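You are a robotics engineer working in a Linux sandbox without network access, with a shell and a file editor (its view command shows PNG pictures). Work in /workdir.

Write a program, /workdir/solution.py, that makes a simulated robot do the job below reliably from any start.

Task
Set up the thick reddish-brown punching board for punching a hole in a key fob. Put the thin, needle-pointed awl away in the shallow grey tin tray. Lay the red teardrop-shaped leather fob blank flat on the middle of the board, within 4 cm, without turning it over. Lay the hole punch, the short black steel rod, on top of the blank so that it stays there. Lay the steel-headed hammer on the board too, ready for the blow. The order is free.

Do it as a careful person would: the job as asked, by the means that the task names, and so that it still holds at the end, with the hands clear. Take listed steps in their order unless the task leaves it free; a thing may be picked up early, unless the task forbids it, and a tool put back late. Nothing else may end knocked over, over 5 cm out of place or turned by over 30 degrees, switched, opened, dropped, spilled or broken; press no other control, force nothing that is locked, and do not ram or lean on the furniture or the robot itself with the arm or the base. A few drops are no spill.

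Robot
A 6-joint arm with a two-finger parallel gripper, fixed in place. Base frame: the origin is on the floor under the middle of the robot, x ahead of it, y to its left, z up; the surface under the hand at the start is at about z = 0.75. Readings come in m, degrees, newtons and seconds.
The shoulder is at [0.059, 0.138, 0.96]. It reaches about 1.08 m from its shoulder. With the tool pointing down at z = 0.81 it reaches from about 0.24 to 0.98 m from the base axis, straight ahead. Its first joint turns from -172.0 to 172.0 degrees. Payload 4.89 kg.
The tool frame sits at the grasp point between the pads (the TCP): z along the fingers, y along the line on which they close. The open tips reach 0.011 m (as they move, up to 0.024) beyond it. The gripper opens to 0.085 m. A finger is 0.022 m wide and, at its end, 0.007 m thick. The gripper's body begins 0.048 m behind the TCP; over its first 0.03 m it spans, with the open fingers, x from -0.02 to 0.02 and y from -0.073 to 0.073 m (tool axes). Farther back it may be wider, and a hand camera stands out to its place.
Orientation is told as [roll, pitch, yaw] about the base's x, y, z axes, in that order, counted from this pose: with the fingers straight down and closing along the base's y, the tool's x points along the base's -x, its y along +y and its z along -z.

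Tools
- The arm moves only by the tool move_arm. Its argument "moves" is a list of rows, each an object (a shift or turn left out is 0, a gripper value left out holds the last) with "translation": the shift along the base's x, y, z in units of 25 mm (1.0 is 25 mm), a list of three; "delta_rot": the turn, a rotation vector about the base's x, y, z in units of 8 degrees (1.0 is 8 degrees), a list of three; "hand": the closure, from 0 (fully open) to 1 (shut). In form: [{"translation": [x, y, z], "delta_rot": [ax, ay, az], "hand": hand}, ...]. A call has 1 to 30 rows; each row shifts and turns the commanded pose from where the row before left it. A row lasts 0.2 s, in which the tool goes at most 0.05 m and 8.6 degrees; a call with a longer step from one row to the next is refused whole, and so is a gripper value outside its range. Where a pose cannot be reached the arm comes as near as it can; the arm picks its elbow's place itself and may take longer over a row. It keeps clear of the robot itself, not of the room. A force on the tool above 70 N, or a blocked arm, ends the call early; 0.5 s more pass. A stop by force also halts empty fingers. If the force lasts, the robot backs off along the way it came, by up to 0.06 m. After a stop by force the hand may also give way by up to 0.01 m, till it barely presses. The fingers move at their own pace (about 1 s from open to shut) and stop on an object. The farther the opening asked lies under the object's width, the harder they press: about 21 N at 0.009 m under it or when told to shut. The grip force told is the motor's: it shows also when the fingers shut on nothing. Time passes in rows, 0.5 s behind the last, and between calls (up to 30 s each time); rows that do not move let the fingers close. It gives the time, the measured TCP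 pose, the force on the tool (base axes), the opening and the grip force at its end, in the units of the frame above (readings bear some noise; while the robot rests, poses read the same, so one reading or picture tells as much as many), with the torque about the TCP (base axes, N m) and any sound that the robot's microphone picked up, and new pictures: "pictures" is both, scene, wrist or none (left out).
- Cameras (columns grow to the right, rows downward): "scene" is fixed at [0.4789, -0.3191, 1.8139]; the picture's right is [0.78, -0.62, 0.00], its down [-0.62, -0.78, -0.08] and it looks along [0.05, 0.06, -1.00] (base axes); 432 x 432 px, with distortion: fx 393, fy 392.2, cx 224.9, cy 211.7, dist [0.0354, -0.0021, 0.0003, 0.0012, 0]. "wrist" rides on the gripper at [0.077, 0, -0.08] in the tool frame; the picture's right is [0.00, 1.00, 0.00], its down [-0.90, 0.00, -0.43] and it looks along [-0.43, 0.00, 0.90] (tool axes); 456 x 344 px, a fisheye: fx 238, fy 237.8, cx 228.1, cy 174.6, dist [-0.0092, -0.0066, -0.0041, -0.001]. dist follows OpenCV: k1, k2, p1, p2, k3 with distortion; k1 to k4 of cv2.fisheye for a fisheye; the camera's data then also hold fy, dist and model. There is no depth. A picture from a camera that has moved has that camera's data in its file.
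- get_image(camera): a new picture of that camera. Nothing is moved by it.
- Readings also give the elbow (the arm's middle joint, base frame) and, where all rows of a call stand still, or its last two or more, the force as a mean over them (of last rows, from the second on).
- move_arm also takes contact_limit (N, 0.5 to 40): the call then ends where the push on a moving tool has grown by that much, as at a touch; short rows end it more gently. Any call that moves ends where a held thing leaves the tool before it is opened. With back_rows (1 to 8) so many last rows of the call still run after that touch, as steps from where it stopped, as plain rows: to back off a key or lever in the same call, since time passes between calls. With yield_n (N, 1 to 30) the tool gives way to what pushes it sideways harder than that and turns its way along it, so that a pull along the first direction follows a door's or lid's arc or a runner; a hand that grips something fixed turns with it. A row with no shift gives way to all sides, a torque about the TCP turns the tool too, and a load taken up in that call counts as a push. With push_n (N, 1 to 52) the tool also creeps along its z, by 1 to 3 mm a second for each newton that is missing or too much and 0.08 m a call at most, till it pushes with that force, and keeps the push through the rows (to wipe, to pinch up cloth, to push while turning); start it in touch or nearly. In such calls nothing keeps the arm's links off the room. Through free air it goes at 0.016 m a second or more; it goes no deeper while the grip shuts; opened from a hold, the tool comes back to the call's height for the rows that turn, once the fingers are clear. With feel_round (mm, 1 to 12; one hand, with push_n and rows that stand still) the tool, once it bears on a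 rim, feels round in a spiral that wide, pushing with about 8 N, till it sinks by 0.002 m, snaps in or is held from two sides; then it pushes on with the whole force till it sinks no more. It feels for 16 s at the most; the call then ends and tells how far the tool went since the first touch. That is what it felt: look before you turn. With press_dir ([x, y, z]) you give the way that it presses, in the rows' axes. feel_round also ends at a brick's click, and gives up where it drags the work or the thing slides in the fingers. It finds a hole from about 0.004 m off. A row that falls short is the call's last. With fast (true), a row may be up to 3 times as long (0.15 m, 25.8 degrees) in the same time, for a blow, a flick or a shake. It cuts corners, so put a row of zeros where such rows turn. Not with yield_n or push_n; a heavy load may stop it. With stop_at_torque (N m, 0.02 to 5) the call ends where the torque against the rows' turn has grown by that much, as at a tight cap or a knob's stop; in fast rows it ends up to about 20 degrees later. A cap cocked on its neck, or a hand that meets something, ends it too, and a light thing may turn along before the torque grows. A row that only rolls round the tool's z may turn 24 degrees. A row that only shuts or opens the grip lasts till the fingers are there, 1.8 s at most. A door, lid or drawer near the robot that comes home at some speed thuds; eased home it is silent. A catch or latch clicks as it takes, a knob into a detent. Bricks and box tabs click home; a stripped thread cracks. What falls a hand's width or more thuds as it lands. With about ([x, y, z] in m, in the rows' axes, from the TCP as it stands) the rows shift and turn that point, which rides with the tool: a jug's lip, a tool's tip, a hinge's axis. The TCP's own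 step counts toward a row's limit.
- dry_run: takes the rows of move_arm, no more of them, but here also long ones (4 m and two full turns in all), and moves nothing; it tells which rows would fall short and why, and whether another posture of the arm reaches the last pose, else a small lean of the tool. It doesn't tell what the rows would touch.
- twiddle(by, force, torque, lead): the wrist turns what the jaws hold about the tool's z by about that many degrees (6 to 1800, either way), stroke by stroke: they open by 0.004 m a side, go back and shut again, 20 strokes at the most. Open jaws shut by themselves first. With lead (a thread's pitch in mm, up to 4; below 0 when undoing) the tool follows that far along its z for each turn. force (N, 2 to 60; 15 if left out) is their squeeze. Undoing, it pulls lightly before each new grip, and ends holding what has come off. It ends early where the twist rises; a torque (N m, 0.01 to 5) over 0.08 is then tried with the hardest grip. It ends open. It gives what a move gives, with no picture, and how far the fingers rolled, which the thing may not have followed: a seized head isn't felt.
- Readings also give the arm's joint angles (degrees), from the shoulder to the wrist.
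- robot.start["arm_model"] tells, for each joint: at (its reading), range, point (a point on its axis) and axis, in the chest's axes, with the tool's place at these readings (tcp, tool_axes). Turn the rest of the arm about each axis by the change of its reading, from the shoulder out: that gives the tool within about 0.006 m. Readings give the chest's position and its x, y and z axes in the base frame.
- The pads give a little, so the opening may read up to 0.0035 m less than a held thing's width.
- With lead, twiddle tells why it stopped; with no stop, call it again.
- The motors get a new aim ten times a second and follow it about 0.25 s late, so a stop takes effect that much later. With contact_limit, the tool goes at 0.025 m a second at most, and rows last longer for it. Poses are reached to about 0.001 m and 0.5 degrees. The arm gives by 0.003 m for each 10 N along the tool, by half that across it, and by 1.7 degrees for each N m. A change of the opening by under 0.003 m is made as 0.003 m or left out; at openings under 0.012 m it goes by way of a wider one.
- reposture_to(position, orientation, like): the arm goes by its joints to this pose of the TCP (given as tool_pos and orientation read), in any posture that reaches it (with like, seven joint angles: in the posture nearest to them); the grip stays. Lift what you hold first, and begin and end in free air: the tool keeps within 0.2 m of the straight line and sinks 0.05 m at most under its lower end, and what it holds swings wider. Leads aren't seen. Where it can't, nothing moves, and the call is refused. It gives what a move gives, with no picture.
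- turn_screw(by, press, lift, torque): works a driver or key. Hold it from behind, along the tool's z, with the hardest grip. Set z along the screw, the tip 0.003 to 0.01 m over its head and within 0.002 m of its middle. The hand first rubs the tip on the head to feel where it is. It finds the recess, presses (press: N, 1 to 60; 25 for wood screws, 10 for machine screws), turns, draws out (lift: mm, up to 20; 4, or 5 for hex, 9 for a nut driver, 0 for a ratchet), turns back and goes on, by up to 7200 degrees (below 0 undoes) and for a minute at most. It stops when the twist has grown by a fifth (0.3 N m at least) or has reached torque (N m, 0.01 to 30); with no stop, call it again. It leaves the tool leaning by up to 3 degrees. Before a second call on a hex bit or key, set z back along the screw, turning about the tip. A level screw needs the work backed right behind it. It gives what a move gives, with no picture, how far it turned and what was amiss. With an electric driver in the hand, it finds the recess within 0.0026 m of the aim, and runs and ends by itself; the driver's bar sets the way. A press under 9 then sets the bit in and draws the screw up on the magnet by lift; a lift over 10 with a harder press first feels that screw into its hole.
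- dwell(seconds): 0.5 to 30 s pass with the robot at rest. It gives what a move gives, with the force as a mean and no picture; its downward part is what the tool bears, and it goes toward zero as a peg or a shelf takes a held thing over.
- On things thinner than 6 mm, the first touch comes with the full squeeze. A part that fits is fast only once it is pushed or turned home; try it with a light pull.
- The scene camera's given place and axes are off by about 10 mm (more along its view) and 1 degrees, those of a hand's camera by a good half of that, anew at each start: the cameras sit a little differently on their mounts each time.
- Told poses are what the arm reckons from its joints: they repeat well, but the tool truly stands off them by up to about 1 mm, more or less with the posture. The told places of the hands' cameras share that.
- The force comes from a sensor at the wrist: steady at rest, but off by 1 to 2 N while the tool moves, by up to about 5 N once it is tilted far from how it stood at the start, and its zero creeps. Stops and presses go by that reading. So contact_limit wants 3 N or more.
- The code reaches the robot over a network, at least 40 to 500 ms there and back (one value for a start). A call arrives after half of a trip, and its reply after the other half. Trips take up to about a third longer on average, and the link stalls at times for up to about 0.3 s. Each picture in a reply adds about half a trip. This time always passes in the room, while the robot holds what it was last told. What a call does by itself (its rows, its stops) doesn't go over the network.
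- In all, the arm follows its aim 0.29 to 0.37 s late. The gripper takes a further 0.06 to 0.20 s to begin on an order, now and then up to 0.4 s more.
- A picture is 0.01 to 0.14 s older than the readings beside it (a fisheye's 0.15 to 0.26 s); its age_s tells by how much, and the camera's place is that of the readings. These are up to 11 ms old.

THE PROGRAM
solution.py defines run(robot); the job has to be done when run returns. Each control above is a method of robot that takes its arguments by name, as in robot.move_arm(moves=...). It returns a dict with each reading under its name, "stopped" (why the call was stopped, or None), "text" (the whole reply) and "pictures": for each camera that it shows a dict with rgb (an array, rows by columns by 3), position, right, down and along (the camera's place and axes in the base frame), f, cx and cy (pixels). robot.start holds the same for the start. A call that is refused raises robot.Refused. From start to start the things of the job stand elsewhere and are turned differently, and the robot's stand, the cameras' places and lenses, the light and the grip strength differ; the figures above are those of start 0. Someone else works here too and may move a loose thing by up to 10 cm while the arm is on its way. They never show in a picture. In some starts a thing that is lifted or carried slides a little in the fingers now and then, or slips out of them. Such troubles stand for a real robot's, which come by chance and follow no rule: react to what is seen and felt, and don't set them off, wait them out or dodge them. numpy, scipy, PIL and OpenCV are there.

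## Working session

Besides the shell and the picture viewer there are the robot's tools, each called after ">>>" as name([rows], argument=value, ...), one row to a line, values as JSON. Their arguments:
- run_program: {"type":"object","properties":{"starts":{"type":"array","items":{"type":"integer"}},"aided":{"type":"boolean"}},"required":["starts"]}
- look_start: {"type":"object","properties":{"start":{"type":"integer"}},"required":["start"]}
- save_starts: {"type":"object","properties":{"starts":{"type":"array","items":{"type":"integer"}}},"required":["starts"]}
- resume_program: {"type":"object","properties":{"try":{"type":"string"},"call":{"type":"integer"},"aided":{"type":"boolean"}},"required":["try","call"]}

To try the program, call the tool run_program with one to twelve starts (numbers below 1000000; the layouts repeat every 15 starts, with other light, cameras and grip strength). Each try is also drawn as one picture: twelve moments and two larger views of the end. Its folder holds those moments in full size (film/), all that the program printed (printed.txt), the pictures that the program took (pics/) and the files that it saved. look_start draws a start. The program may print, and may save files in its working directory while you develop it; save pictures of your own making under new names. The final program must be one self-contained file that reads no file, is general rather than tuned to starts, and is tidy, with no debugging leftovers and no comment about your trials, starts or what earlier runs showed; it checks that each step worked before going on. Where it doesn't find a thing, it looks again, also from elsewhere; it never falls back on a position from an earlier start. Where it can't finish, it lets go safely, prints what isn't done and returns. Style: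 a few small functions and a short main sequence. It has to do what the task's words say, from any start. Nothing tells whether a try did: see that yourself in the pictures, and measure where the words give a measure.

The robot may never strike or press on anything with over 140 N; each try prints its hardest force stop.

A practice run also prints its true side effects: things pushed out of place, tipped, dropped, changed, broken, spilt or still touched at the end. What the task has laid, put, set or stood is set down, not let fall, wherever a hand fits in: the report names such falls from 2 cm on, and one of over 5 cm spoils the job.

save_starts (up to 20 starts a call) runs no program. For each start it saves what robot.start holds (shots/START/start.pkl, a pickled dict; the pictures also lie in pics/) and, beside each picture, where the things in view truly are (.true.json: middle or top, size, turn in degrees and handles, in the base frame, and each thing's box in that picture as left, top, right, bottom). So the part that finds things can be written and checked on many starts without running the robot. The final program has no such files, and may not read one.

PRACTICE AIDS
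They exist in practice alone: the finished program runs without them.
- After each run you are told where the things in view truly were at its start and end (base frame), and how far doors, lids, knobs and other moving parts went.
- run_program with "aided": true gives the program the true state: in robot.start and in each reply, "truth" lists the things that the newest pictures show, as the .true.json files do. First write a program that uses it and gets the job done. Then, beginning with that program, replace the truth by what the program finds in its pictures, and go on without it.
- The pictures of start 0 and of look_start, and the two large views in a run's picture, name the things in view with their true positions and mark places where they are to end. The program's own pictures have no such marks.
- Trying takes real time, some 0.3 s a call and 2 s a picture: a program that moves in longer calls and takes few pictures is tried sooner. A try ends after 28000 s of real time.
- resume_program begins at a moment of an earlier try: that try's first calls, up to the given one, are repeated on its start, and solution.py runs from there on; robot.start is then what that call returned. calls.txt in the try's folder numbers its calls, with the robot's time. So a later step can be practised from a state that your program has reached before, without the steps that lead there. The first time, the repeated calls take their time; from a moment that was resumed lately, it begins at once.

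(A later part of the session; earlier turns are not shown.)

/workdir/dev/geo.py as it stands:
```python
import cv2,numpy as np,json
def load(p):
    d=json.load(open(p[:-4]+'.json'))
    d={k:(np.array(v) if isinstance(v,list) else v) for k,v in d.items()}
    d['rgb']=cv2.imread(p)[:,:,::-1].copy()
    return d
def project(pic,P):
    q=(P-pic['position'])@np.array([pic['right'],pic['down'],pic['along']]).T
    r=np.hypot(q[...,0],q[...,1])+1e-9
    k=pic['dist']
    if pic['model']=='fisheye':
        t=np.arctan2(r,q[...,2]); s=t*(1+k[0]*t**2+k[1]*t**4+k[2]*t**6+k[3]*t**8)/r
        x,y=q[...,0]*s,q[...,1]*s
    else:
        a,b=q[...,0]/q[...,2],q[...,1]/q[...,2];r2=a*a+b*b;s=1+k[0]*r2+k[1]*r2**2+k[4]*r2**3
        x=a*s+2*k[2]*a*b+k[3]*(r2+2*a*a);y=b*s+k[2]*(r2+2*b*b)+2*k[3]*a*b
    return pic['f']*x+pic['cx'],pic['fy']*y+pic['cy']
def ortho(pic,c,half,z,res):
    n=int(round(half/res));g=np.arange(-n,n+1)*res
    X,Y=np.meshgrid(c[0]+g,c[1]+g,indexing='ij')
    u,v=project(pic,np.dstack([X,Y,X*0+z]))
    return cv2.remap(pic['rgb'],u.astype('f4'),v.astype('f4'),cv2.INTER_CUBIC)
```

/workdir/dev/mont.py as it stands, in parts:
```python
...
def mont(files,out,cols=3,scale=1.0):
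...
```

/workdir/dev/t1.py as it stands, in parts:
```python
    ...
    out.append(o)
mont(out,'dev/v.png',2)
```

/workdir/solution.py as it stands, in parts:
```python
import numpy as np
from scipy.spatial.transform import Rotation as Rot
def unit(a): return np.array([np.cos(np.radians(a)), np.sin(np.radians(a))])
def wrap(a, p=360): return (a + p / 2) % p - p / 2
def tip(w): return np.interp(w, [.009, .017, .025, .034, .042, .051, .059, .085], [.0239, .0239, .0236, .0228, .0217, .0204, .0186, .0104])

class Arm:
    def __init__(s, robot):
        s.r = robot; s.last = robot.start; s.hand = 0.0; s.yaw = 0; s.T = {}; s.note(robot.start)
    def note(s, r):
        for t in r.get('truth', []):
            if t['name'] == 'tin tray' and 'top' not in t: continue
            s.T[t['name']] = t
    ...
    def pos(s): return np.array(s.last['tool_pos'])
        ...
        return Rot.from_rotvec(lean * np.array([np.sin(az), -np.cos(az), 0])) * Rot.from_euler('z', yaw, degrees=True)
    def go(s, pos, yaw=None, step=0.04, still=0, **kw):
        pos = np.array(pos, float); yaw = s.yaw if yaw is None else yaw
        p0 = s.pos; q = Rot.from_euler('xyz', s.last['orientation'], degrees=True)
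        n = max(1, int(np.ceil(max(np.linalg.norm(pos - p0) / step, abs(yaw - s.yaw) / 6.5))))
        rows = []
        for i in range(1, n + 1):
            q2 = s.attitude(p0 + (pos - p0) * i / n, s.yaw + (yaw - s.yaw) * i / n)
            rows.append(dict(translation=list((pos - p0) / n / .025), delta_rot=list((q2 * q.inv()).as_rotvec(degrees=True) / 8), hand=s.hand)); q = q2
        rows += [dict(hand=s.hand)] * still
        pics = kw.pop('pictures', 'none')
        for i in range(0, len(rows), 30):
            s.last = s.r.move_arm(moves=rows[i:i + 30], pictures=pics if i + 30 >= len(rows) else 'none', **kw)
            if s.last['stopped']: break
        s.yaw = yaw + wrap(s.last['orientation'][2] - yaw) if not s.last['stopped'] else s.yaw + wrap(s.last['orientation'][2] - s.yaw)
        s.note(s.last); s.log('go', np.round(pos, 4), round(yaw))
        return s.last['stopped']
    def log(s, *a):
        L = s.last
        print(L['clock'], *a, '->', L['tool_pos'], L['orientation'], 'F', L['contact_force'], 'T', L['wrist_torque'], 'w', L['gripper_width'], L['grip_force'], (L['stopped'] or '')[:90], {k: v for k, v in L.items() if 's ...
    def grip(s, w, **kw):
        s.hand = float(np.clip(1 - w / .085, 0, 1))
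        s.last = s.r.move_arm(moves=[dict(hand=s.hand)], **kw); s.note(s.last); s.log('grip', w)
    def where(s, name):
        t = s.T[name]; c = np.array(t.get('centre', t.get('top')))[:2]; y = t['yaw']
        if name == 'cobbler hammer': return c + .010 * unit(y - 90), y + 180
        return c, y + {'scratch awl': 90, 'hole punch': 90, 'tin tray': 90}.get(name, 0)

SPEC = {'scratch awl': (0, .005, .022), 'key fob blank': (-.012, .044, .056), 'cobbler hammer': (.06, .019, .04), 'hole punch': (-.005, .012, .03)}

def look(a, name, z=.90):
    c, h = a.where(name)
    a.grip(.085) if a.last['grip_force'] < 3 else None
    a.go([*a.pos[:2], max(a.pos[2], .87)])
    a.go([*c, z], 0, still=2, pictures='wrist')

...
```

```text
136.6 go [ 0.498 -0.202  0.85 ] 0 -> [0.4984, -0.2021, 0.8505] [0.4, 0.0, 0.5] F [-0.3, -0.1, -0.3] T [0.04, -0.04, 0.0] w 0.0108 41.6  {}
141.2 go [ 0.879 -0.244  0.85 ] -90 -> [0.879, -0.2433, 0.85] [-0.1, -0.2, -90.1] F [-0.2, 0.6, -0.4] T [-0.09, -0.05, -0.01] w 0.0108 41.4  {}
truth {'name': 'hole punch', 'centre': [0.879, -0.248, 0.832], 'size': [0.017, 0.015, 0.095], 'yaw': 175.0, 'tilt': 88, 'foot_top_z': [0.82, 0.844]}
142.8 go [ 0.879 -0.244  0.816] -90 -> [0.8789, -0.2444, 0.8168] [0.0, 0.3, -90.1] F [-1.0, 0.4, -0.5] T [-0.06, -0.13, 0.02] w 0.0108 41.9  {}
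145.4 go [ 0.879 -0.244  0.798] -90 -> [0.8796, -0.2446, 0.8037] [-0.1, -0.1, -90.1] F [-0.1, 0.8, 0.3] T [-0.04, -0.03, 0.0] w 0.0108 41.4 stopped in row 9: the force on the tool changed by as much as was asked; the commanded pos {}
147.0 grip 0.024 -> [0.8795, -0.2445, 0.8037] [-0.1, -0.1, -90.1] F [-0.2, 0.8, -0.4] T [-0.09, -0.04, -0.01] w 0.0235 0.2  {}
148.8 go [ 0.879 -0.244  0.87 ] -90 -> [0.8787, -0.2438, 0.8693] [-0.1, -0.1, -90.1] F [0.3, 0.5, 0.7] T [-0.08, 0.04, -0.01] w 0.0235 0.1  {}
150.8 grip 0.085 -> [0.8787, -0.2439, 0.8695] [-0.1, -0.1, -90.1] F [0.2, 0.3, 0.2] T [-0.05, 0.01, -0.02] w 0.0847 0.1  {}
154.9 go [ 0.879 -0.249  0.9  ] 0 -> [0.8791, -0.2495, 0.9005] [0.1, 0.1, -0.3] F [0.1, 0.1, -0.4] T [-0.01, 0.01, 0.0] w 0.0847 0.1  {}
truth {'name': 'hole punch', 'centre': [0.88, -0.249, 0.785], 'size': [0.017, 0.015, 0.095], 'yaw': 177.0, 'tilt': 88, 'foot_top_z': [0.773, 0.797]} goal [ 0.879 -0.249] -90.0
160.0 go [ 0.8791 -0.2495  0.9005] 0 -> [0.8791, -0.2495, 0.9005] [0.1, 0.1, -0.3] F [-0.2, 0.4, -0.2] T [-0.04, -0.03, 0.0] w 0.0847 0.0  {}
{'name': 'scratch awl', 'centre': [0.561, -0.53, 0.754], 'size': [0.006, 0.005, 0.119], 'yaw': -90.0, 'tilt': 90, 'foot_top_z': [0.751, 0.756]}
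{'name': 'key fob blank', 'centre': [0.879, -0.239, 0.777], 'size': [0.09, 0.044, 0.004], 'yaw': -90.0, 'tilt': 0, 'foot_top_z': [0.776, 0.779]}
{'name': 'cobbler hammer', 'centre': [0.831, -0.239, 0.791], 'size': [0.251, 0.137, 0.038], 'yaw': -88.0, 'tilt': 2, 'foot_top_z': [0.767, 0.814], 'handles': [[0.822, -0.26, 0.79]]}
{'name': 'hole punch', 'centre': [0.88, -0.249, 0.785], 'size': [0.017, 0.015, 0.095], 'yaw': 177.0, 'tilt': 88, 'foot_top_z': [0.773, 0.797]}

start 8: the program ran to its end; ended at 155 s after 73 calls; force stops 0; side effects: none; picture: runs/004_start8/film.png
truly, at the start (base frame, m): scratch awl middle [0.96, -0.168, 0.778], turned -83.0 degrees; tin tray top [0.499, -0.374, 0.75], turned 94.0 degrees; key fob blank middle [0.586, -0.235, 0.752], turned -22.0 degrees; punching board middle [0.924, -0.189, 0.767], turned -90.0 degrees; hole punch middle [0.553, -0.152, 0.756], turned -90.0 degrees; cobbler hammer middle [0.453, -0.597, 0.765], turned -90.0 degrees; tin tray middle [0.499, -0.374, 0.757], turned 94.0 degrees
truly, at the end (base frame, m): scratch awl middle [0.498, -0.374, 0.754], turned -86.0 degrees; tin tray top [0.499, -0.374, 0.75], turned 94.0 degrees; key fob blank middle [0.516, -0.227, 0.752], turned -19.0 degrees; punching board middle [0.924, -0.189, 0.767], turned -90.0 degrees; hole punch middle [0.522, -0.232, 0.76], turned 76.0 degrees; cobbler hammer middle [0.88, -0.19, 0.791], turned -88.0 degrees; tin tray middle [0.499, -0.374, 0.757], turned 94.0 degrees; wax lump middle [0.825, -0.301, 0.78], turned -90.0 degrees; steel plate middle [0.858, -0.24, 0.754], turned -90.0 degrees; ring tab middle [0.844, -0.49, 0.753], turned 10.0 degrees; strap end middle [0.727, 0.143, 0.801], turned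 to -2.1 degrees (shut -70.0, open 70.0)
truly, parts that move: strap end turns from -70 (shut) to 70 (open) degrees: -1.5 at the start, -2.1 to 0 on the way, -2.1 at the end; pouch mouth turns from 0 (shut) to 26 (open) degrees: -0 at the start, -0 to -0 on the way, -0 at the end; zip slider slides from 0 (shut) to 119 (open) mm: 0 at the start, 0 to 0 on the way, 0 at the end; zip slider slides from 0 (shut) to 109 (open) mm: -0 at the start, -0 to -0 on the way, -0 at the end; pouch mouth turns from 0 (shut) to 26 (open) degrees: -0 at the start, -0 to -0 on the way, -0 at the end; pouch mouth turns from 0 (shut) to 26 (open) degrees: -0 at the start, -0 to -0 on the way, -0 at the end; zip slider slides from 0 (shut) to 122 (open) mm: 0 at the start, 0 to 0 on the way, 0 at the end
 go [ 0.548  -0.152   0.7949] 0 -> [0.5473, -0.1515, 0.7938] [-0.2, 0.2, -0.1] F [-0.5, -0.2, -0.9] T [0.03, -0.07, -0.01] w 0.0107 26.6  {}
truth {'name': 'hole punch', 'centre': [0.551, -0.152, 0.775], 'size': [0.017, 0.015, 0.095], 'yaw': -94.0, 'tilt': 88, 'foot_top_z': [0.763, 0.788]}
135.9 go [ 0.548 -0.152  0.85 ] 0 -> [0.5483, -0.1519, 0.8508] [0.3, 0.0, -0.1] F [-0.4, -0.1, -0.2] T [0.03, -0.06, -0.02] w 0.0107 26.4  {}
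138.1 go [ 0.5207 -0.2276  0.85  ] -19 -> [0.5202, -0.2276, 0.8497] [-0.4, 0.0, -18.8] F [-0.4, 0.3, -0.5] T [-0.05, -0.04, -0.02] w 0.0107 27.1  {}
truth {'name': 'hole punch', 'centre': [0.524, -0.229, 0.831], 'size': [0.017, 0.015, 0.095], 'yaw': -112.0, 'tilt': 88, 'foot_top_z': [0.818, 0.843]}
139.7 go [ 0.5207 -0.2276  0.816 ] -19 -> [0.5214, -0.228, 0.8159] [0.1, 0.0, -18.8] F [0.3, 0.0, -0.4] T [0.0, 0.05, 0.0] w 0.0107 26.5  {}
142.4 go [ 0.5207 -0.2276  0.798 ] -19 -> [0.5208, -0.2279, 0.7982] [0.1, -0.1, -18.8] F [-0.3, 0.5, -0.3] T [-0.06, -0.04, -0.01] w 0.0107 26.9  {}
144.0 grip 0.024 -> [0.5208, -0.2279, 0.7982] [0.1, -0.1, -18.8] F [-0.8, 0.1, 0.2] T [-0.02, -0.11, -0.01] w 0.024 0.1  {}
145.8 go [ 0.5207 -0.2276  0.87  ] -19 -> [0.5203, -0.2274, 0.87] [0.1, -0.1, -18.8] F [-0.5, -0.4, 0.1] T [0.06, -0.06, -0.03] w 0.024 0.1  {}
147.7 grip 0.085 -> [0.5203, -0.2274, 0.8699] [0.1, -0.1, -18.8] F [-0.6, -0.4, 0.0] T [0.06, -0.07, -0.03] w 0.0853 0.1  {}
149.7 go [ 0.5255 -0.2293  0.9   ] 0 -> [0.5258, -0.2295, 0.8998] [0.0, -0.2, -0.1] F [-0.4, -0.5, 0.3] T [0.07, -0.03, -0.01] w 0.0853 0.1  {}
truth {'name': 'hole punch', 'centre': [0.522, -0.232, 0.76], 'size': [0.017, 0.015, 0.095], 'yaw': 76.0, 'tilt': 88, 'foot_top_z': [0.747, 0.772]} goal [ 0.52545519 -0.22925568] -19.0
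154.9 go [ 0.5258 -0.2295  0.8998] 0 -> [0.5257, -0.2294, 0.8996] [-0.2, 0.4, -0.1] F [-0.4, -0.6, 0.5] T [0.1, -0.06, -0.02] w 0.0853 0.0  {}
{'name': 'scratch awl', 'centre': [0.498, -0.374, 0.754], 'size': [0.006, 0.005, 0.119], 'yaw': -86.0, 'tilt': 90, 'foot_top_z': [0.751, 0.756]}
{'name': 'key fob blank', 'centre': [0.516, -0.227, 0.752], 'size': [0.09, 0.044, 0.004], 'yaw': -19.0, 'tilt': 0, 'foot_top_z': [0.75, 0.753]}
{'name': 'cobbler hammer', 'centre': [0.88, -0.19, 0.791], 'size': [0.251, 0.137, 0.038], 'yaw': -88.0, 'tilt': 2, 'foot_top_z': [0.767, 0.814], 'handles': [[0.871, -0.211, 0.79]]}
{'name': 'hole punch', 'centre': [0.522, -0.232, 0.76], 'size': [0.017, 0.015, 0.095], 'yaw': 76.0, 'tilt': 88, 'foot_top_z': [0.747, 0.772]}
```

```bash
cd /workdir; for s in 3 4 6 8; do echo == $s; grep -E "truth|grip 0 |stopped|ended|left" runs/004_start$s/printed.txt | grep -v "the force on the tool changed" | sed -E "s/'size': \[[^]]*\], //; s/'foot_top_z.*//; s/F \[.*\] w/w/; s/truth \{'name': //" | cut -c1-170; done; grep -B2 -A3 -E "^[0-9.]+ go.*w 0.0 " runs/004_start4/printed.txt | head -20 | cut -c1-250
```

```text
== 3
'scratch awl', 'centre': [0.91, -0.168, 0.778], 'yaw': -83.0, 'tilt': 90, 
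19.4 grip 0 -> [0.9102, -0.1674, 0.8003] [0.1, 0.2, 7.3] w 0.006 42.3  {}
'scratch awl', 'centre': [0.91, -0.168, 0.799], 'yaw': -83.0, 'tilt': 90, 
'scratch awl', 'centre': [0.562, -0.509, 0.828], 'yaw': 172.0, 'tilt': 90, 
31.1 go [ 0.562  -0.511   0.7695] -98 -> [0.5617, -0.5107, 0.7866] [0.0, 0.0, -98.1] w 0.0 35.5 stopped in row 1: the held thing left the tool; the commanded pose is now 
'scratch awl', 'centre': [0.565, -0.51, 0.754], 'yaw': 171.0, 'tilt': 90, 
'key fob blank', 'centre': [0.499, -0.303, 0.752], 'yaw': -132.0, 'tilt': 0, 
57.0 grip 0 -> [0.5072, -0.2944, 0.7729] [0.2, 0.2, 48.3] w 0.0436 41.8  {}
'key fob blank', 'centre': [0.499, -0.303, 0.771], 'yaw': -132.0, 'tilt': 1, 
62.6 go [ 0.879 -0.201  0.85 ] -90 -> [0.6023, -0.2701, 0.8503] [0.1, 0.0, 12.6] w 0.008 1.4 stopped in row 6: the held thing left the tool; the commanded pose is now the
'key fob blank', 'centre': [0.553, -0.281, 0.752], 'yaw': -159.0, 'tilt': 0, 
'key fob blank', 'centre': [0.553, -0.281, 0.752], 'yaw': -159.0, 'tilt': 0, 
'cobbler hammer', 'centre': [0.403, -0.597, 0.765], 'yaw': -90.0, 'tilt': 2, 
94.9 grip 0 -> [0.3931, -0.537, 0.7748] [0.0, 0.0, -89.7] w 0.0168 43.8  {}
'cobbler hammer', 'centre': [0.403, -0.597, 0.785], 'yaw': -90.0, 'tilt': 2, 
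'cobbler hammer', 'centre': [0.832, -0.188, 0.841], 'yaw': -88.0, 'tilt': 2, 
'cobbler hammer', 'centre': [0.831, -0.189, 0.791], 'yaw': -88.0, 'tilt': 2, 
'hole punch', 'centre': [0.503, -0.152, 0.756], 'yaw': -90.0, 'tilt': 88, 
132.3 grip 0 -> [0.4983, -0.1513, 0.7745] [0.3, 0.1, -0.2] w 0.0108 43.5  {}
'hole punch', 'centre': [0.503, -0.152, 0.777], 'yaw': -94.0, 'tilt': 88, 
'hole punch', 'centre': [0.544, -0.284, 0.831], 'yaw': 111.0, 'tilt': 90, 
'hole punch', 'centre': [0.543, -0.287, 0.76], 'yaw': 108.0, 'tilt': 88, 
== 4
'scratch awl', 'centre': [0.91, -0.118, 0.778], 'yaw': -83.0, 'tilt': 90, 
15.1 grip 0 -> [0.9097, -0.1178, 0.8003] [-0.3, 0.0, 6.9] w 0.006 24.1  {}
'scratch awl', 'centre': [0.911, -0.118, 0.799], 'yaw': -83.0, 'tilt': 90, 
18.1 go [ 0.91  -0.118  0.85 ] 7 -> [0.9097, -0.1178, 0.8495] [0.0, -0.1, 7.0] w 0.0 19.8 stopped in row 2: the held thing left the tool; the commanded pose is now the me
'scratch awl', 'centre': [0.908, -0.111, 0.778], 'yaw': 95.0, 'tilt': 90, 
'scratch awl', 'centre': [0.908, -0.111, 0.778], 'yaw': 95.0, 'tilt': 90, 
'key fob blank', 'centre': [0.468, -0.281, 0.752], 'yaw': -89.0, 'tilt': 0, 
45.6 grip 0 -> [0.4284, -0.2338, 0.7767] [-0.1, -0.2, -88.6] w 0.0 14.4  {}
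'key fob blank', 'centre': [0.468, -0.281, 0.752], 'yaw': -89.0, 'tilt': 0, 
'key fob blank', 'centre': [0.468, -0.281, 0.752], 'yaw': -89.0, 'tilt': 0, 
'key fob blank', 'centre': [0.468, -0.281, 0.752], 'yaw': -89.0, 'tilt': 0, 
'cobbler hammer', 'centre': [0.403, -0.547, 0.765], 'yaw': -90.0, 'tilt': 2, 
80.0 grip 0 -> [0.3928, -0.4863, 0.7747] [0.1, 0.4, -90.0] w 0.0171 25.5  {}
82.2 go [ 0.393  -0.487   0.7953] -90 -> [0.393, -0.4877, 0.7982] [0.1, -0.3, -90.0] w 0.0 17.7 stopped in row 5: the held thing left the tool; the commanded pose is now 
'cobbler hammer', 'centre': [0.404, -0.549, 0.765], 'yaw': -90.0, 'tilt': 2, 
'cobbler hammer', 'centre': [0.404, -0.549, 0.765], 'yaw': -90.0, 'tilt': 2, 
'cobbler hammer', 'centre': [0.404, -0.549, 0.765], 'yaw': -90.0, 'tilt': 2, 
'hole punch', 'centre': [0.503, -0.102, 0.756], 'yaw': -90.0, 'tilt': 88, 
112.4 grip 0 -> [0.4981, -0.1018, 0.7749] [-0.2, 0.4, 0.0] w 0.0108 25.9  {}
'hole punch', 'centre': [0.503, -0.102, 0.777], 'yaw': -93.0, 'tilt': 89, 
'hole punch', 'centre': [0.468, -0.291, 0.831], 'yaw': 178.0, 'tilt': 88, 
'hole punch', 'centre': [0.473, -0.292, 0.76], 'yaw': 178.0, 'tilt': 88, 
== 6
'scratch awl', 'centre': [0.857, -0.146, 0.778], 'yaw': -78.0, 'tilt': 90, 
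18.1 grip 0 -> [0.9104, -0.2181, 0.8001] [0.1, 0.2, 6.9] w 0.0 18.5  {}
'scratch awl', 'centre': [0.857, -0.146, 0.778], 'yaw': -78.0, 'tilt': 90, 
'scratch awl', 'centre': [0.857, -0.146, 0.778], 'yaw': -78.0, 'tilt': 90, 
'scratch awl', 'centre': [0.857, -0.146, 0.778], 'yaw': -78.0, 'tilt': 90, 
'key fob blank', 'centre': [0.384, -0.337, 0.752], 'yaw': 79.0, 'tilt': 0, 
55.2 grip 0 -> [0.3812, -0.3486, 0.7728] [-0.2, 0.2, -100.9] w 0.0437 25.2  {}
'key fob blank', 'centre': [0.384, -0.337, 0.771], 'yaw': 78.0, 'tilt': 0, 
'key fob blank', 'centre': [0.88, -0.24, 0.828], 'yaw': 89.0, 'tilt': 0, 
'key fob blank', 'centre': [0.879, -0.24, 0.778], 'yaw': 89.0, 'tilt': 0, 
'cobbler hammer', 'centre': [0.403, -0.647, 0.765], 'yaw': -90.0, 'tilt': 2, 
94.6 grip 0 -> [0.3929, -0.5874, 0.7754] [-0.1, 0.1, -89.7] w 0.0167 24.9  {}
'cobbler hammer', 'centre': [0.403, -0.647, 0.784], 'yaw': -90.0, 'tilt': 2, 
'cobbler hammer', 'centre': [0.83, -0.238, 0.84], 'yaw': -88.0, 'tilt': 2, 
'cobbler hammer', 'centre': [0.831, -0.238, 0.792], 'yaw': -88.0, 'tilt': 3, 
'hole punch', 'centre': [0.503, -0.202, 0.756], 'yaw': -90.0, 'tilt': 88, 
131.9 grip 0 -> [0.4981, -0.202, 0.7748] [-0.2, 0.2, 0.0] w 0.0106 24.8  {}
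'hole punch', 'centre': [0.503, -0.201, 0.776], 'yaw': -94.0, 'tilt': 88, 
'hole punch', 'centre': [0.879, -0.229, 0.831], 'yaw': -4.0, 'tilt': 88, 
'hole punch', 'centre': [0.879, -0.23, 0.785], 'yaw': -4.0, 'tilt': 88, 
== 8
'scratch awl', 'centre': [0.96, -0.168, 0.778], 'yaw': -83.0, 'tilt': 90, 
20.1 grip 0 -> [0.9605, -0.1684, 0.8002] [-1.3, -2.1, 6.9] w 0.006 25.1  {}
'scratch awl', 'centre': [0.96, -0.169, 0.8], 'yaw': -83.0, 'tilt': 89, 
'scratch awl', 'centre': [0.499, -0.374, 0.828], 'yaw': -85.0, 'tilt': 92, 
'scratch awl', 'centre': [0.498, -0.374, 0.754], 'yaw': -86.0, 'tilt': 90, 
'key fob blank', 'centre': [0.518, -0.229, 0.752], 'yaw': -23.0, 'tilt': 0, 
55.4 grip 0 -> [0.5746, -0.2307, 0.7738] [0.1, -0.2, -21.7] w 0.0 13.9  {}
'key fob blank', 'centre': [0.516, -0.226, 0.752], 'yaw': -19.0, 'tilt': 0, 
'key fob blank', 'centre': [0.516, -0.226, 0.752], 'yaw': -19.0, 'tilt': 0, 
'key fob blank', 'centre': [0.516, -0.226, 0.752], 'yaw': -19.0, 'tilt': 0, 
'cobbler hammer', 'centre': [0.453, -0.597, 0.765], 'yaw': -90.0, 'tilt': 2, 
94.9 grip 0 -> [0.4427, -0.5367, 0.7745] [0.4, -0.1, -89.9] w 0.0168 26.8  {}
'cobbler hammer', 'centre': [0.453, -0.597, 0.785], 'yaw': -90.0, 'tilt': 2, 
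'cobbler hammer', 'centre': [0.879, -0.189, 0.84], 'yaw': -88.0, 'tilt': 2, 
'cobbler hammer', 'centre': [0.88, -0.19, 0.791], 'yaw': -88.0, 'tilt': 2, 
'hole punch', 'centre': [0.553, -0.152, 0.756], 'yaw': -90.0, 'tilt': 88, 
132.4 grip 0 -> [0.5482, -0.1524, 0.775] [0.3, 0.0, -0.1] w 0.0107 26.7  {}
'hole punch', 'centre': [0.551, -0.152, 0.775], 'yaw': -94.0, 'tilt': 88, 
'hole punch', 'centre': [0.524, -0.229, 0.831], 'yaw': -112.0, 'tilt': 88, 
'hole punch', 'centre': [0.522, -0.232, 0.76], 'yaw': 76.0, 'tilt': 88, 
16.8 go [ 0.91   -0.118   0.8209] 7 -> [0.9102, -0.1186, 0.8213] [0.1, 0.2, 7.0] F [-0.2, 0.0, -0.2] T [0.0, -0.03, -0.01] w 0.006 24.8  {}
truth {'name': 'scratch awl', 'centre': [0.911, -0.118, 0.799], 'size': [0.006, 0.005, 0.119], 'yaw': -83.0, 'tilt': 90, 'foot_top_z': [0.797, 0.802]}
18.1 go [ 0.91  -0.118  0.85 ] 7 -> [0.9097, -0.1178, 0.8495] [0.0, -0.1, 7.0] F [-0.2, -0.3, -0.3] T [0.04, -0.03, -0.01] w 0.0 19.8 stopped in row 2: the held thing left the tool; the commanded pose is now the measured one {'heard': 'thud'}
23.0 go [ 0.56 -0.43  0.85] 0 -> [0.5599, -0.4296, 0.8493] [0.3, 0.1, -0.1] F [0.2, 0.4, -0.3] T [-0.05, 0.03, 0.0] w 0.0 19.3  {}
truth {'name': 'scratch awl', 'centre': [0.908, -0.111, 0.778], 'size': [0.006, 0.005, 0.119], 'yaw': 95.0, 'tilt': 90, 'foot_top_z': [0.774, 0.782]}
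24.4 go [ 0.56   -0.43    0.7875] 0 -> [0.56, -0.4296, 0.7872] [-0.1, -0.2, -0.1] F [0.5, -0.5, 0.6] T [0.06, 0.09, 0.0] w 0.0 19.1  {}
26.7 go [ 0.56   -0.43    0.7695] 0 -> [0.5603, -0.4298, 0.7749] [-0.1, -0.2, -0.1] F [-0.1, 0.4, 0.9] T [-0.07, 0.0, 0.01] w 0.0 15.4 stopped in row 8: the force on the tool changed by as much as was asked; the commanded pos {}
27.9 grip 0.017 -> [0.5604, -0.4299, 0.7753] [-0.4, 0.2, -0.1] F [0.2, -0.6, 0.6] T [0.01, 0.04, 0.01] w 0.0168 0.0  {}
29.6 go [ 0.56 -0.43  0.87] 0 -> [0.5594, -0.4292, 0.8698] [0.3, 0.1, -0.1] F [-0.4, -0.1, -0.5] T [0.02, -0.05, 0.01] w 0.0168 0.1  {}
31.4 grip 0.085 -> [0.5595, -0.4292, 0.8699] [0.3, 0.1, -0.1] F [0.1, 0.1, -0.7] T [-0.02, 0.01, -0.01] w 0.0852 0.0  {}
--
44.0 go [ 0.4278 -0.234   0.776 ] -89 -> [0.4285, -0.2338, 0.7767] [-0.1, -0.2, -88.6] F [0.4, -0.4, -0.3] T [0.06, 0.07, 0.0] w 0.0564 0.2  {}
45.6 grip 0 -> [0.4284, -0.2338, 0.7767] [-0.1, -0.2, -88.6] F [0.2, -0.6, -0.2] T [0.08, 0.03, 0.0] w 0.0 14.4  {}
47.1 go [ 0.4278 -0.234   0.796 ] -89 -> [0.427, -0.2339, 0.7952] [0.3, 0.1, -88.6] F [0.1, -0.6, -0.8] T [0.09, 0.03, -0.01] w 0.0 14.3  {}
truth {'name': 'key fob blank', 'centre': [0.468, -0.281, 0.752], 'size': [0.09, 0.044, 0.004], 'yaw': -89.0, 'tilt': 0, 'foot_top_z': [0.75, 0.753]}
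48.4 go [ 0.4278 -0.234   0.85  ] -89 -> [0.4282, -0.2336, 0.8501] [-0.4, 0.2, -88.6] F [-0.2, -0.2, -0.3] T [0.02, -0.02, -0.01] w 0.0 13.7  {}
53.2 go [ 0.879 -0.127  0.85 ] -90 -> [0.8781, -0.1274, 0.8501] [0.0, -0.1, -90.2] F [-0.1, -0.3, 0.2] T [0.03, -0.01, 0.0] w 0.0 13.8  {}
truth {'name': 'key fob blank', 'centre': [0.468, -0.281, 0.752], 'size': [0.09, 0.044, 0.004], 'yaw': -89.0, 'tilt': 0, 'foot_top_z': [0.75, 0.753]}
54.5 go [ 0.879 -0.127  0.81 ] -90 -> [0.8793, -0.1269, 0.8099] [0.0, -0.1, -90.2] F [-0.4, -0.5, 0.5] T [0.05, -0.06, 0.01] w 0.0 13.7  {}
56.6 go [ 0.879 -0.127  0.792] -90 -> [0.8795, -0.127, 0.7999] [0.0, -0.1, -90.2] F [0.2, -0.8, 1.2] T [0.11, 0.05, 0.01] w 0.0 16.2 stopped in row 8: the force on the tool changed by as much as was asked; the commanded pos {}
```

```bash
cd /workdir; cp solution.py dev/aided_v1.py; python3 - <<'E'
src=open('dev/aided_v1.py').read()
head=src[:src.index('def look(')]
head=head.replace("print(L['clock'], *a,","print(L['clock'], *a,").replace("bool=","").replace("{k: v for k, v in L.items() if 'sound' in k or 'hear' in k})","L.get('heard'), file=LOG)")
head=head.replace("import numpy as np","import numpy as np, pickle\nLOG=open('log.txt','w')\nDATA=[]")
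head=head.replace("def go(s, pos, yaw=None, step=0.04, still=0, **kw):","def go(s, pos, yaw=None, step=0.04, still=0, tilt=0, tag='', **kw):")
head=head.replace("s.yaw + (yaw - s.yaw) * i / n)\n","s.yaw + (yaw - s.yaw) * i / n) * Rot.from_euler('y', s.tilt + (tilt - s.tilt) * i / n, degrees=True)\n")
head=head.replace("abs(yaw - s.yaw) / 6.5)","(abs(yaw - s.yaw) + abs(tilt - s.tilt)) / 6.5)").replace("s.yaw = 0;","s.yaw = 0; s.tilt = 0;")
head=head.replace("        s.note(s.last); s.log('go'","        s.tilt = tilt\n        if pics != 'none' and s.last.get('pictures'): DATA.append(dict(s.last, tag=tag))\n        s.note(s.last); s.log('go'")
body='''
def support(a, c):
    b, _ = a.where('punching board')
    return .776 if abs(c[0] - b[0]) < .1135 and abs(c[1] - b[1]) < .1335 else .75

def pick(a, name, rng):
    off, width, gap = SPEC[name]
    for k in range(3):
        c, h = a.where(name)
        a.hand = 0
        a.go([*a.pos[:2], max(a.pos[2], .87)])
        a.go([*(c + rng.normal(0, .025, 2)), support(a, c) + .17], np.clip(a.yaw + rng.normal(0, 20), -140, 90), still=2, pictures='wrist', tag='look ' + name)
        c, h = a.where(name); z0 = support(a, c)
        y0 = wrap(h + 30, 180) - 30
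        g = c + off * unit(h)
        a.go([*g, z0 + .08], y0, still=2, pictures='wrist', tag='hover ' + name)
        if np.linalg.norm(a.where(name)[0] - c) > .004: continue
        a.grip(gap)
        a.go([*g, z0 + tip(gap) + .03])
        a.go([*g, .75 + tip(gap) - .006], step=.003, contact_limit=3)
        floor = a.pos[2] - tip(a.last['gripper_width'])
        a.go([*g, floor + tip(width) + .0006])
        a.grip(0)
        if a.last['gripper_width'] > .003:
            return y0, h
        a.grip(gap)

def carry(a, name, goal, heading, y0, h, drop, rng):
    off, width, gap = SPEC[name]
    y1 = y0 + heading - h
    y1 = wrap(y1 + 30) - 30
    if not -160 < y1 < 100: y1 = wrap(y1 + 30, 180) - 30
    g1 = goal + off * unit(h + y1 - y0)
    if a.go([*a.pos[:2], .82], step=.02) or a.go([*g1, .82], y1, step=.025, still=0 if drop else 2, pictures='none' if drop else 'wrist', tag='carry ' + name): return False
    if not drop: a.go([*g1, .765], step=.003, contact_limit=8 if 'hammer' in name else 3)
    a.grip(width + .012)
    a.go([*g1, .90])
    return not drop

def run(robot):
    a = Arm(robot)
    DATA.append(dict(robot.start, tag='start'))
    rng = np.random.default_rng(int(abs(robot.start['pictures']['scene']['position'][0]) * 1e4))
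    b, _ = a.where('punching board')
    for d, yaw, tilt, z in [((-.01, 0), 0, 0, .93), ((0, -.02), -80, 0, .93), ((0, .02), 80, 0, .93), ((-.07, 0), 0, -20, .92), ((.03, 0), 0, 22, .90)]:
        a.go([*(b + d), z], yaw, tilt=tilt, still=2, pictures='wrist', tag='calib')
    for p in [(.62, 0), (.6, -.35), (.52, -.65)]:
        a.go([*p, 1.02], 0, still=2, pictures='wrist', tag='survey')
    t, th = a.where('tin tray')
    for name in ['scratch awl', 'key fob blank', 'hole punch', 'cobbler hammer']:
        c, h = a.where('key fob blank')
        goal, heading = {'scratch awl': (t, th), 'key fob blank': (b + [.005, 0], 90), 'hole punch': (c + .01 * unit(h), h), 'cobbler hammer': (b + [-.053, 0], 92)}[name]
        for k in range(5):
            got = pick(a, name, rng)
            if not got: break
            drop = k < 2
            if k == 0: spot, hd = b + [rng.uniform(-.21, -.07), rng.uniform(-.04, .05)], rng.choice([0, 90, 0, 180]) + rng.normal(0, 15)
            if k == 1: spot, hd = (t + rng.normal(0, .03, 2), 90 + rng.normal(0, 25)) if name == 'cobbler hammer' else (b + [rng.uniform(-.3, -.0), rng.uniform(-.08, .06)], rng.uniform(-180, 180))
            if k == 0 and name == 'cobbler hammer': hd = 90 + rng.normal(0, 10)
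            if carry(a, name, *((spot, hd) if drop else (goal, heading)), *got, drop, rng): break
            a.go([*a.pos[:2], .93], pictures='wrist', still=2, tag='after drop')
        a.hand = 0
        a.go([*a.pos[:2], .90])
        a.go([*goal, .92], 0, still=2, pictures='wrist', tag='check ' + name)
    a.go([*b, .95], 0, still=2, pictures='wrist', tag='final')
    a.go([.5, -.1, 1.0], 0, still=2, pictures='scene', tag='final scene')
    pickle.dump(DATA, open('data.pkl', 'wb')); LOG.close()
'''
open('solution.py','w').write(head+body)
E
cp solution.py dev/collect.py
```

```text
(no output)
```

>>> run_program(starts=[15,17,24,26], aided=true)

```text
start 15: the program ran to its end; ended at 460 s after 235 calls; force stops 0; side effects: none; picture: runs/005_start15/film.png
truly, at the start (base frame, m): scratch awl middle [0.91, -0.169, 0.778], turned -83.0 degrees; tin tray top [0.57, -0.422, 0.75], turned 6.0 degrees; key fob blank middle [0.604, -0.142, 0.752], turned 95.0 degrees; punching board middle [0.874, -0.189, 0.767], turned -90.0 degrees; hole punch middle [0.503, -0.152, 0.756], turned -90.0 degrees; cobbler hammer middle [0.403, -0.597, 0.765], turned -90.0 degrees; wax lump middle [0.775, -0.301, 0.78], turned -90.0 degrees; tin tray middle [0.57, -0.422, 0.757], turned 6.0 degrees; steel plate middle [0.808, -0.24, 0.754], turned -90.0 degrees; strap end middle [0.677, 0.143, 0.801], turned to -2.0 degrees (shut -70.0, open 70.0); pouch mouth middle [0.777, 0.107, 0.807], turned to -0.0 degrees (shut 0.0, open 26.0); zip slider middle [0.716, 0.159, 0.833], slid to 0.0 (shut 0.0, open 0.119); leather pouch middle [0.771, 0.112, 0.791], turned -7.0 degrees
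truly, at the end (base frame, m): scratch awl middle [0.572, -0.421, 0.754], turned 5.0 degrees; tin tray top [0.57, -0.423, 0.75], turned 6.0 degrees; key fob blank middle [0.879, -0.191, 0.778], turned 91.0 degrees; punching board middle [0.874, -0.189, 0.767], turned -90.0 degrees; hole punch middle [0.879, -0.18, 0.785], turned 1.0 degrees; cobbler hammer middle [0.831, -0.194, 0.791], turned -88.0 degrees; strap end middle [0.677, 0.143, 0.801], turned to -2.2 degrees (shut -70.0, open 70.0); pouch mouth middle [0.777, 0.107, 0.807], turned to -0.0 degrees (shut 0.0, open 26.0); wrist strap middle [0.673, 0.143, 0.737]; wax lump middle [0.775, -0.301, 0.78], turned -90.0 degrees; leather pouch middle [0.771, 0.112, 0.791], turned -7.0 degrees; tin tray middle [0.57, -0.423, 0.757], turned 6.0 degrees; steel plate middle [0.808, -0.24, 0.754], turned -90.0 degrees; wrist strap middle [0.852, 0.113, 0.814]
truly, parts that move: strap end turns from -70 (shut) to 70 (open) degrees: -2 at the start, -2.2 to 0 on the way, -2.2 at the end; pouch mouth turns from 0 (shut) to 26 (open) degrees: -0 at the start, -0 to -0 on the way, -0 at the end; zip slider slides from 0 (shut) to 119 (open) mm: 0 at the start, 0 to 0 on the way, 0 at the end; zip slider slides from 0 (shut) to 109 (open) mm: -0 at the start, -0 to -0 on the way, -0 at the end; strap end turns from -70 (shut) to 70 (open) degrees: -1.5 at the start, -1.7 to -1.5 on the way, -1.7 at the end; strap end turns from -70 (shut) to 70 (open) degrees: -0.9 at the start, -1 to -0.7 on the way, -0.7 at the end; zip slider slides from 0 (shut) to 122 (open) mm: 0 at the start, 0 to 0 on the way, 0 at the end; strap end turns from -70 (shut) to 70 (open) degrees: -2 at the start, -2 to -2 on the way, -2 at the end

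start 17: the program crashed; ended at 20 s after 6 calls; force stops 0; side effects: none; picture: runs/005_start17/film.png
truly, at the start (base frame, m): scratch awl middle [0.96, -0.168, 0.778], turned -83.0 degrees; tin tray top [0.493, -0.352, 0.75], turned -90.0 degrees; key fob blank middle [0.636, -0.458, 0.752], turned 117.0 degrees; punching board middle [0.924, -0.189, 0.767], turned -90.0 degrees; hole punch middle [0.553, -0.152, 0.756], turned -90.0 degrees; cobbler hammer middle [0.485, -0.717, 0.765], turned -100.0 degrees; tin tray middle [0.493, -0.352, 0.757], turned -90.0 degrees; wax lump middle [0.825, -0.301, 0.78], turned -90.0 degrees; steel plate middle [0.858, -0.24, 0.754], turned -90.0 degrees; ring tab middle [0.844, -0.49, 0.753], turned 10.0 degrees
truly, at the end (base frame, m): scratch awl middle [0.96, -0.168, 0.778], turned -83.0 degrees; tin tray top [0.493, -0.352, 0.75], turned -90.0 degrees; key fob blank middle [0.636, -0.458, 0.752], turned 117.0 degrees; punching board middle [0.924, -0.189, 0.767], turned -90.0 degrees; hole punch middle [0.553, -0.152, 0.756], turned -90.0 degrees; cobbler hammer middle [0.485, -0.717, 0.765], turned -100.0 degrees; steel plate middle [0.858, -0.24, 0.754], turned -90.0 degrees; wax lump middle [0.825, -0.301, 0.78], turned -90.0 degrees; wrist strap middle [1.107, -0.149, 0.765]; strap end middle [1.136, -0.171, 0.797], turned to -1.5 degrees (shut -70.0, open 70.0); wrist strap middle [0.957, -0.389, 0.76]; wrist strap middle [1.115, -0.227, 0.758]; pouch mouth middle [1.122, -0.076, 0.811], turned to -0.0 degrees (shut 0.0, open 26.0); wrist strap middle [1.078, -0.02, 0.794]; wrist strap middle [1.129, -0.139, 0.764]; wrist strap middle [0.986, 0.033, 0.779]
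truly, parts that move: strap end turns from -70 (shut) to 70 (open) degrees: -1.5 at the start, -1.5 to -1.5 on the way, -1.5 at the end; pouch mouth turns from 0 (shut) to 26 (open) degrees: -0 at the start, -0 to -0 on the way, -0 at the end; zip slider slides from 0 (shut) to 109 (open) mm: -0 at the start, -0 to -0 on the way, -0 at the end; strap end turns from -70 (shut) to 70 (open) degrees: -1.5 at the start, -1.5 to -1.5 on the way, -1.5 at the end; strap end turns from -70 (shut) to 70 (open) degrees: -0.9 at the start, -0.9 to -0.9 on the way, -0.9 at the end; pouch mouth turns from 0 (shut) to 26 (open) degrees: -0 at the start, -0 to -0 on the way, -0 at the end; pouch mouth turns from 0 (shut) to 26 (open) degrees: -0 at the start, -0 to -0 on the way, -0 at the end; zip slider slides from 0 (shut) to 122 (open) mm: 0 at the start, 0 to 0 on the way, 0 at the end
Traceback (most recent call last):
  File "solution.py", line 103, in run
    a.go([*p, 1.02], 0, still=2, pictures='wrist', tag='survey')
    ~~~~^^^^^^^^^^^^^^^^^^^^^^^^^^^^^^^^^^^^^^^^^^^^^^^^^^^^^^^^
  File "solution.py", line 36, in go
    s.last = s.r.move_arm(moves=rows[i:i + 30], pictures=pics if i + 30 >= len(rows) else 'none', **kw)
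             ~~~~~~~~~~~~^^^^^^^^^^^^^^^^^^^^^^^^^^^^^^^^^^^^^^^^^^^^^^^^^^^^^^^^^^^^^^^^^^^^^^^^^^^^^^
Refused: row 1 steps farther than a row can; nothing moved

start 24: the program ran to its end; ended at 362 s after 198 calls; force stops 0; side effects: wax was pushed out of place; picture: runs/005_start24/film.png
truly, at the start (base frame, m): scratch awl middle [0.91, -0.168, 0.778], turned -83.0 degrees; tin tray top [0.444, -0.441, 0.75], turned 89.0 degrees; key fob blank middle [0.508, -0.072, 0.752], turned 103.0 degrees; punching board middle [0.874, -0.189, 0.767], turned -90.0 degrees; hole punch middle [0.503, -0.152, 0.756], turned -90.0 degrees; cobbler hammer middle [0.447, -0.774, 0.765], turned -105.0 degrees; tin tray middle [0.444, -0.441, 0.757], turned 89.0 degrees
truly, at the end (base frame, m): scratch awl middle [0.445, -0.44, 0.754], turned -91.0 degrees; tin tray top [0.444, -0.441, 0.75], turned 89.0 degrees; key fob blank middle [0.657, -0.189, 0.752], turned -125.0 degrees; punching board middle [0.874, -0.189, 0.767], turned -90.0 degrees; hole punch middle [0.651, -0.193, 0.76], turned 143.0 degrees; cobbler hammer middle [0.833, -0.192, 0.791], turned -88.0 degrees; strap end middle [0.677, 0.143, 0.801], turned to -2.1 degrees (shut -70.0, open 70.0); pouch mouth middle [0.777, 0.107, 0.807], turned to -0.0 degrees (shut 0.0, open 26.0); wrist strap middle [0.672, 0.143, 0.737]; leather pouch middle [0.771, 0.112, 0.791], turned -7.0 degrees; steel plate middle [0.808, -0.24, 0.754], turned -90.0 degrees; tin tray middle [0.444, -0.441, 0.757], turned 89.0 degrees; wax lump middle [0.776, -0.36, 0.762], turned -137.0 degrees; wrist strap middle [0.852, 0.113, 0.814]
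truly, parts that move: strap end turns from -70 (shut) to 70 (open) degrees: -1.5 at the start, -2.1 to 0 on the way, -2.1 at the end; pouch mouth turns from 0 (shut) to 26 (open) degrees: -0 at the start, -0 to -0 on the way, -0 at the end; zip slider slides from 0 (shut) to 109 (open) mm: -0 at the start, -0 to -0 on the way, -0 at the end; strap end turns from -70 (shut) to 70 (open) degrees: -1.5 at the start, -1.5 to -1.5 on the way, -1.5 at the end; strap end turns from -70 (shut) to 70 (open) degrees: -0.9 at the start, -0.9 to -0.9 on the way, -0.9 at the end; zip slider slides from 0 (shut) to 122 (open) mm: 0 at the start, 0 to 0 on the way, 0 at the end; zip slider slides from 0 (shut) to 119 (open) mm: 0 at the start, 0 to 0 on the way, 0 at the end; strap end turns from -70 (shut) to 70 (open) degrees: -2 at the start, -2 to -2 on the way, -2 at the end

start 26: the program ran to its end; ended at 391 s after 198 calls; force stops 0; side effects: none; picture: runs/005_start26/film.png
truly, at the start (base frame, m): scratch awl middle [0.91, -0.118, 0.778], turned -83.0 degrees; tin tray top [0.431, -0.218, 0.75], turned -180.0 degrees; key fob blank middle [0.579, -0.196, 0.752], turned 49.0 degrees; punching board middle [0.874, -0.139, 0.767], turned -90.0 degrees; hole punch middle [0.503, -0.102, 0.756], turned -90.0 degrees; cobbler hammer middle [0.418, -0.56, 0.765], turned 89.0 degrees; strap end middle [0.677, 0.193, 0.801], turned to -2.0 degrees (shut -70.0, open 70.0); zip slider middle [0.716, 0.209, 0.833], slid to 0.0 (shut 0.0, open 0.119); strap end middle [0.684, 0.345, 0.82], turned to -2.5 degrees (shut -70.0, open 70.0); wrist strap middle [0.672, 0.193, 0.737]; pouch mouth middle [0.777, 0.157, 0.807], turned to -0.0 degrees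 (shut 0.0, open 26.0); zip slider middle [0.794, 0.122, 0.818], slid to 0.0 (shut 0.0, open 0.122); leather pouch middle [0.771, 0.162, 0.791], turned -7.0 degrees; wrist strap middle [0.68, 0.345, 0.757]; pouch mouth middle [0.801, 0.319, 0.844], turned to -0.0 degrees (shut 0.0, open 26.0); leather pouch middle [0.796, 0.317, 0.825], turned -1.0 degrees
truly, at the end (base frame, m): scratch awl middle [0.425, -0.218, 0.754], turned 179.0 degrees; tin tray top [0.425, -0.217, 0.75], turned 180.0 degrees; key fob blank middle [0.878, -0.139, 0.777], turned 90.0 degrees; punching board middle [0.874, -0.139, 0.767], turned -90.0 degrees; hole punch middle [0.677, -0.141, 0.756], turned 27.0 degrees; cobbler hammer middle [0.83, -0.139, 0.791], turned -88.0 degrees; tin tray middle [0.425, -0.217, 0.757], turned 180.0 degrees; wax lump middle [0.775, -0.251, 0.78], turned -90.0 degrees; strap end middle [0.677, 0.193, 0.801], turned to -2.1 degrees (shut -70.0, open 70.0); steel plate middle [0.808, -0.19, 0.754], turned -90.0 degrees; zip slider middle [0.716, 0.209, 0.833], slid to 0.0 (shut 0.0, open 0.119); pouch mouth middle [0.777, 0.157, 0.807], turned to -0.0 degrees (shut 0.0, open 26.0); wrist strap middle [0.672, 0.193, 0.737]; leather pouch middle [0.771, 0.162, 0.791], turned -7.0 degrees
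truly, parts that move: strap end turns from -70 (shut) to 70 (open) degrees: -2 at the start, -2 to -2 on the way, -2 at the end; zip slider slides from 0 (shut) to 119 (open) mm: 0 at the start, 0 to 0 on the way, 0 at the end; strap end turns from -70 (shut) to 70 (open) degrees: -2.5 at the start, -2.5 to -2.5 on the way, -2.5 at the end; pouch mouth turns from 0 (shut) to 26 (open) degrees: -0 at the start, -0 to -0 on the way, -0 at the end; zip slider slides from 0 (shut) to 122 (open) mm: 0 at the start, 0 to 0 on the way, 0 at the end; pouch mouth turns from 0 (shut) to 26 (open) degrees: -0 at the start, -0 to -0 on the way, -0 at the end; strap end turns from -70 (shut) to 70 (open) degrees: -1.5 at the start, -2.1 to 0 on the way, -2.1 at the end; pouch mouth turns from 0 (shut) to 26 (open) degrees: -0 at the start, -0 to -0 on the way, -0 at the end
```

```bash
cd /workdir; cat > dev/t2.py <<'E'
import sys,pickle;sys.path.insert(0,'dev')
from geo import *;from mont import mont
out=[]
for r in sys.argv[1:]:
    D=pickle.load(open(f'runs/{r}/data.pkl','rb'))
    for i,d in enumerate(D):
        if d['tag'].startswith('look') and D[i-1]['tag'] in('after drop',) :
            im=d['pictures']['wrist']['rgb'][:,:,::-1].copy()
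            cv2.putText(im,f"{r[-2:]}:{i} {d['tag'][5:]}",(3,20),0,.7,(0,255,255),2);out.append(im)
mont(out,'dev/v.png',5,.64)
for r in sys.argv[1:]:
    D=pickle.load(open(f'runs/{r}/data.pkl','rb'))
    print(r,[(i,d['tag'][:12],t['centre']) for i,d in enumerate(D) for t in d['truth'] if t['name']=='wax lump' and t['centre'][2]<.775][:2])
print([t for t in D[0]['truth']+D[1]['truth'] if t['name'] in('wax lump','steel plate','tin tray')])
E
python3 dev/t2.py 005_start15 005_start24 005_start26
```

```text
005_start15 []
005_start24 [(47, 'look cobbler', [0.776, -0.36, 0.762]), (49, 'after drop', [0.776, -0.36, 0.762])]
005_start26 []
[{'name': 'tin tray', 'top': [0.431, -0.218, 0.75], 'size': [0.12, 0.16], 'yaw': -180.0}, {'name': 'tin tray', 'top': [0.431, -0.218, 0.75], 'size': [0.12, 0.16], 'yaw': -180.0}, {'name': 'steel plate', 'centre': [0.808, -0.19, 0.754], 'size': [0.418, 0.272, 0.008], 'yaw': -90.0, 'tilt': 0, 'foot_top_z': [0.75, 0.758]}, {'name': 'wax lump', 'centre': [0.775, -0.251, 0.78], 'size': [0.038, 0.036, 0.009], 'yaw': -90.0, 'tilt': 0, 'foot_top_z': [0.776, 0.785]}]
```

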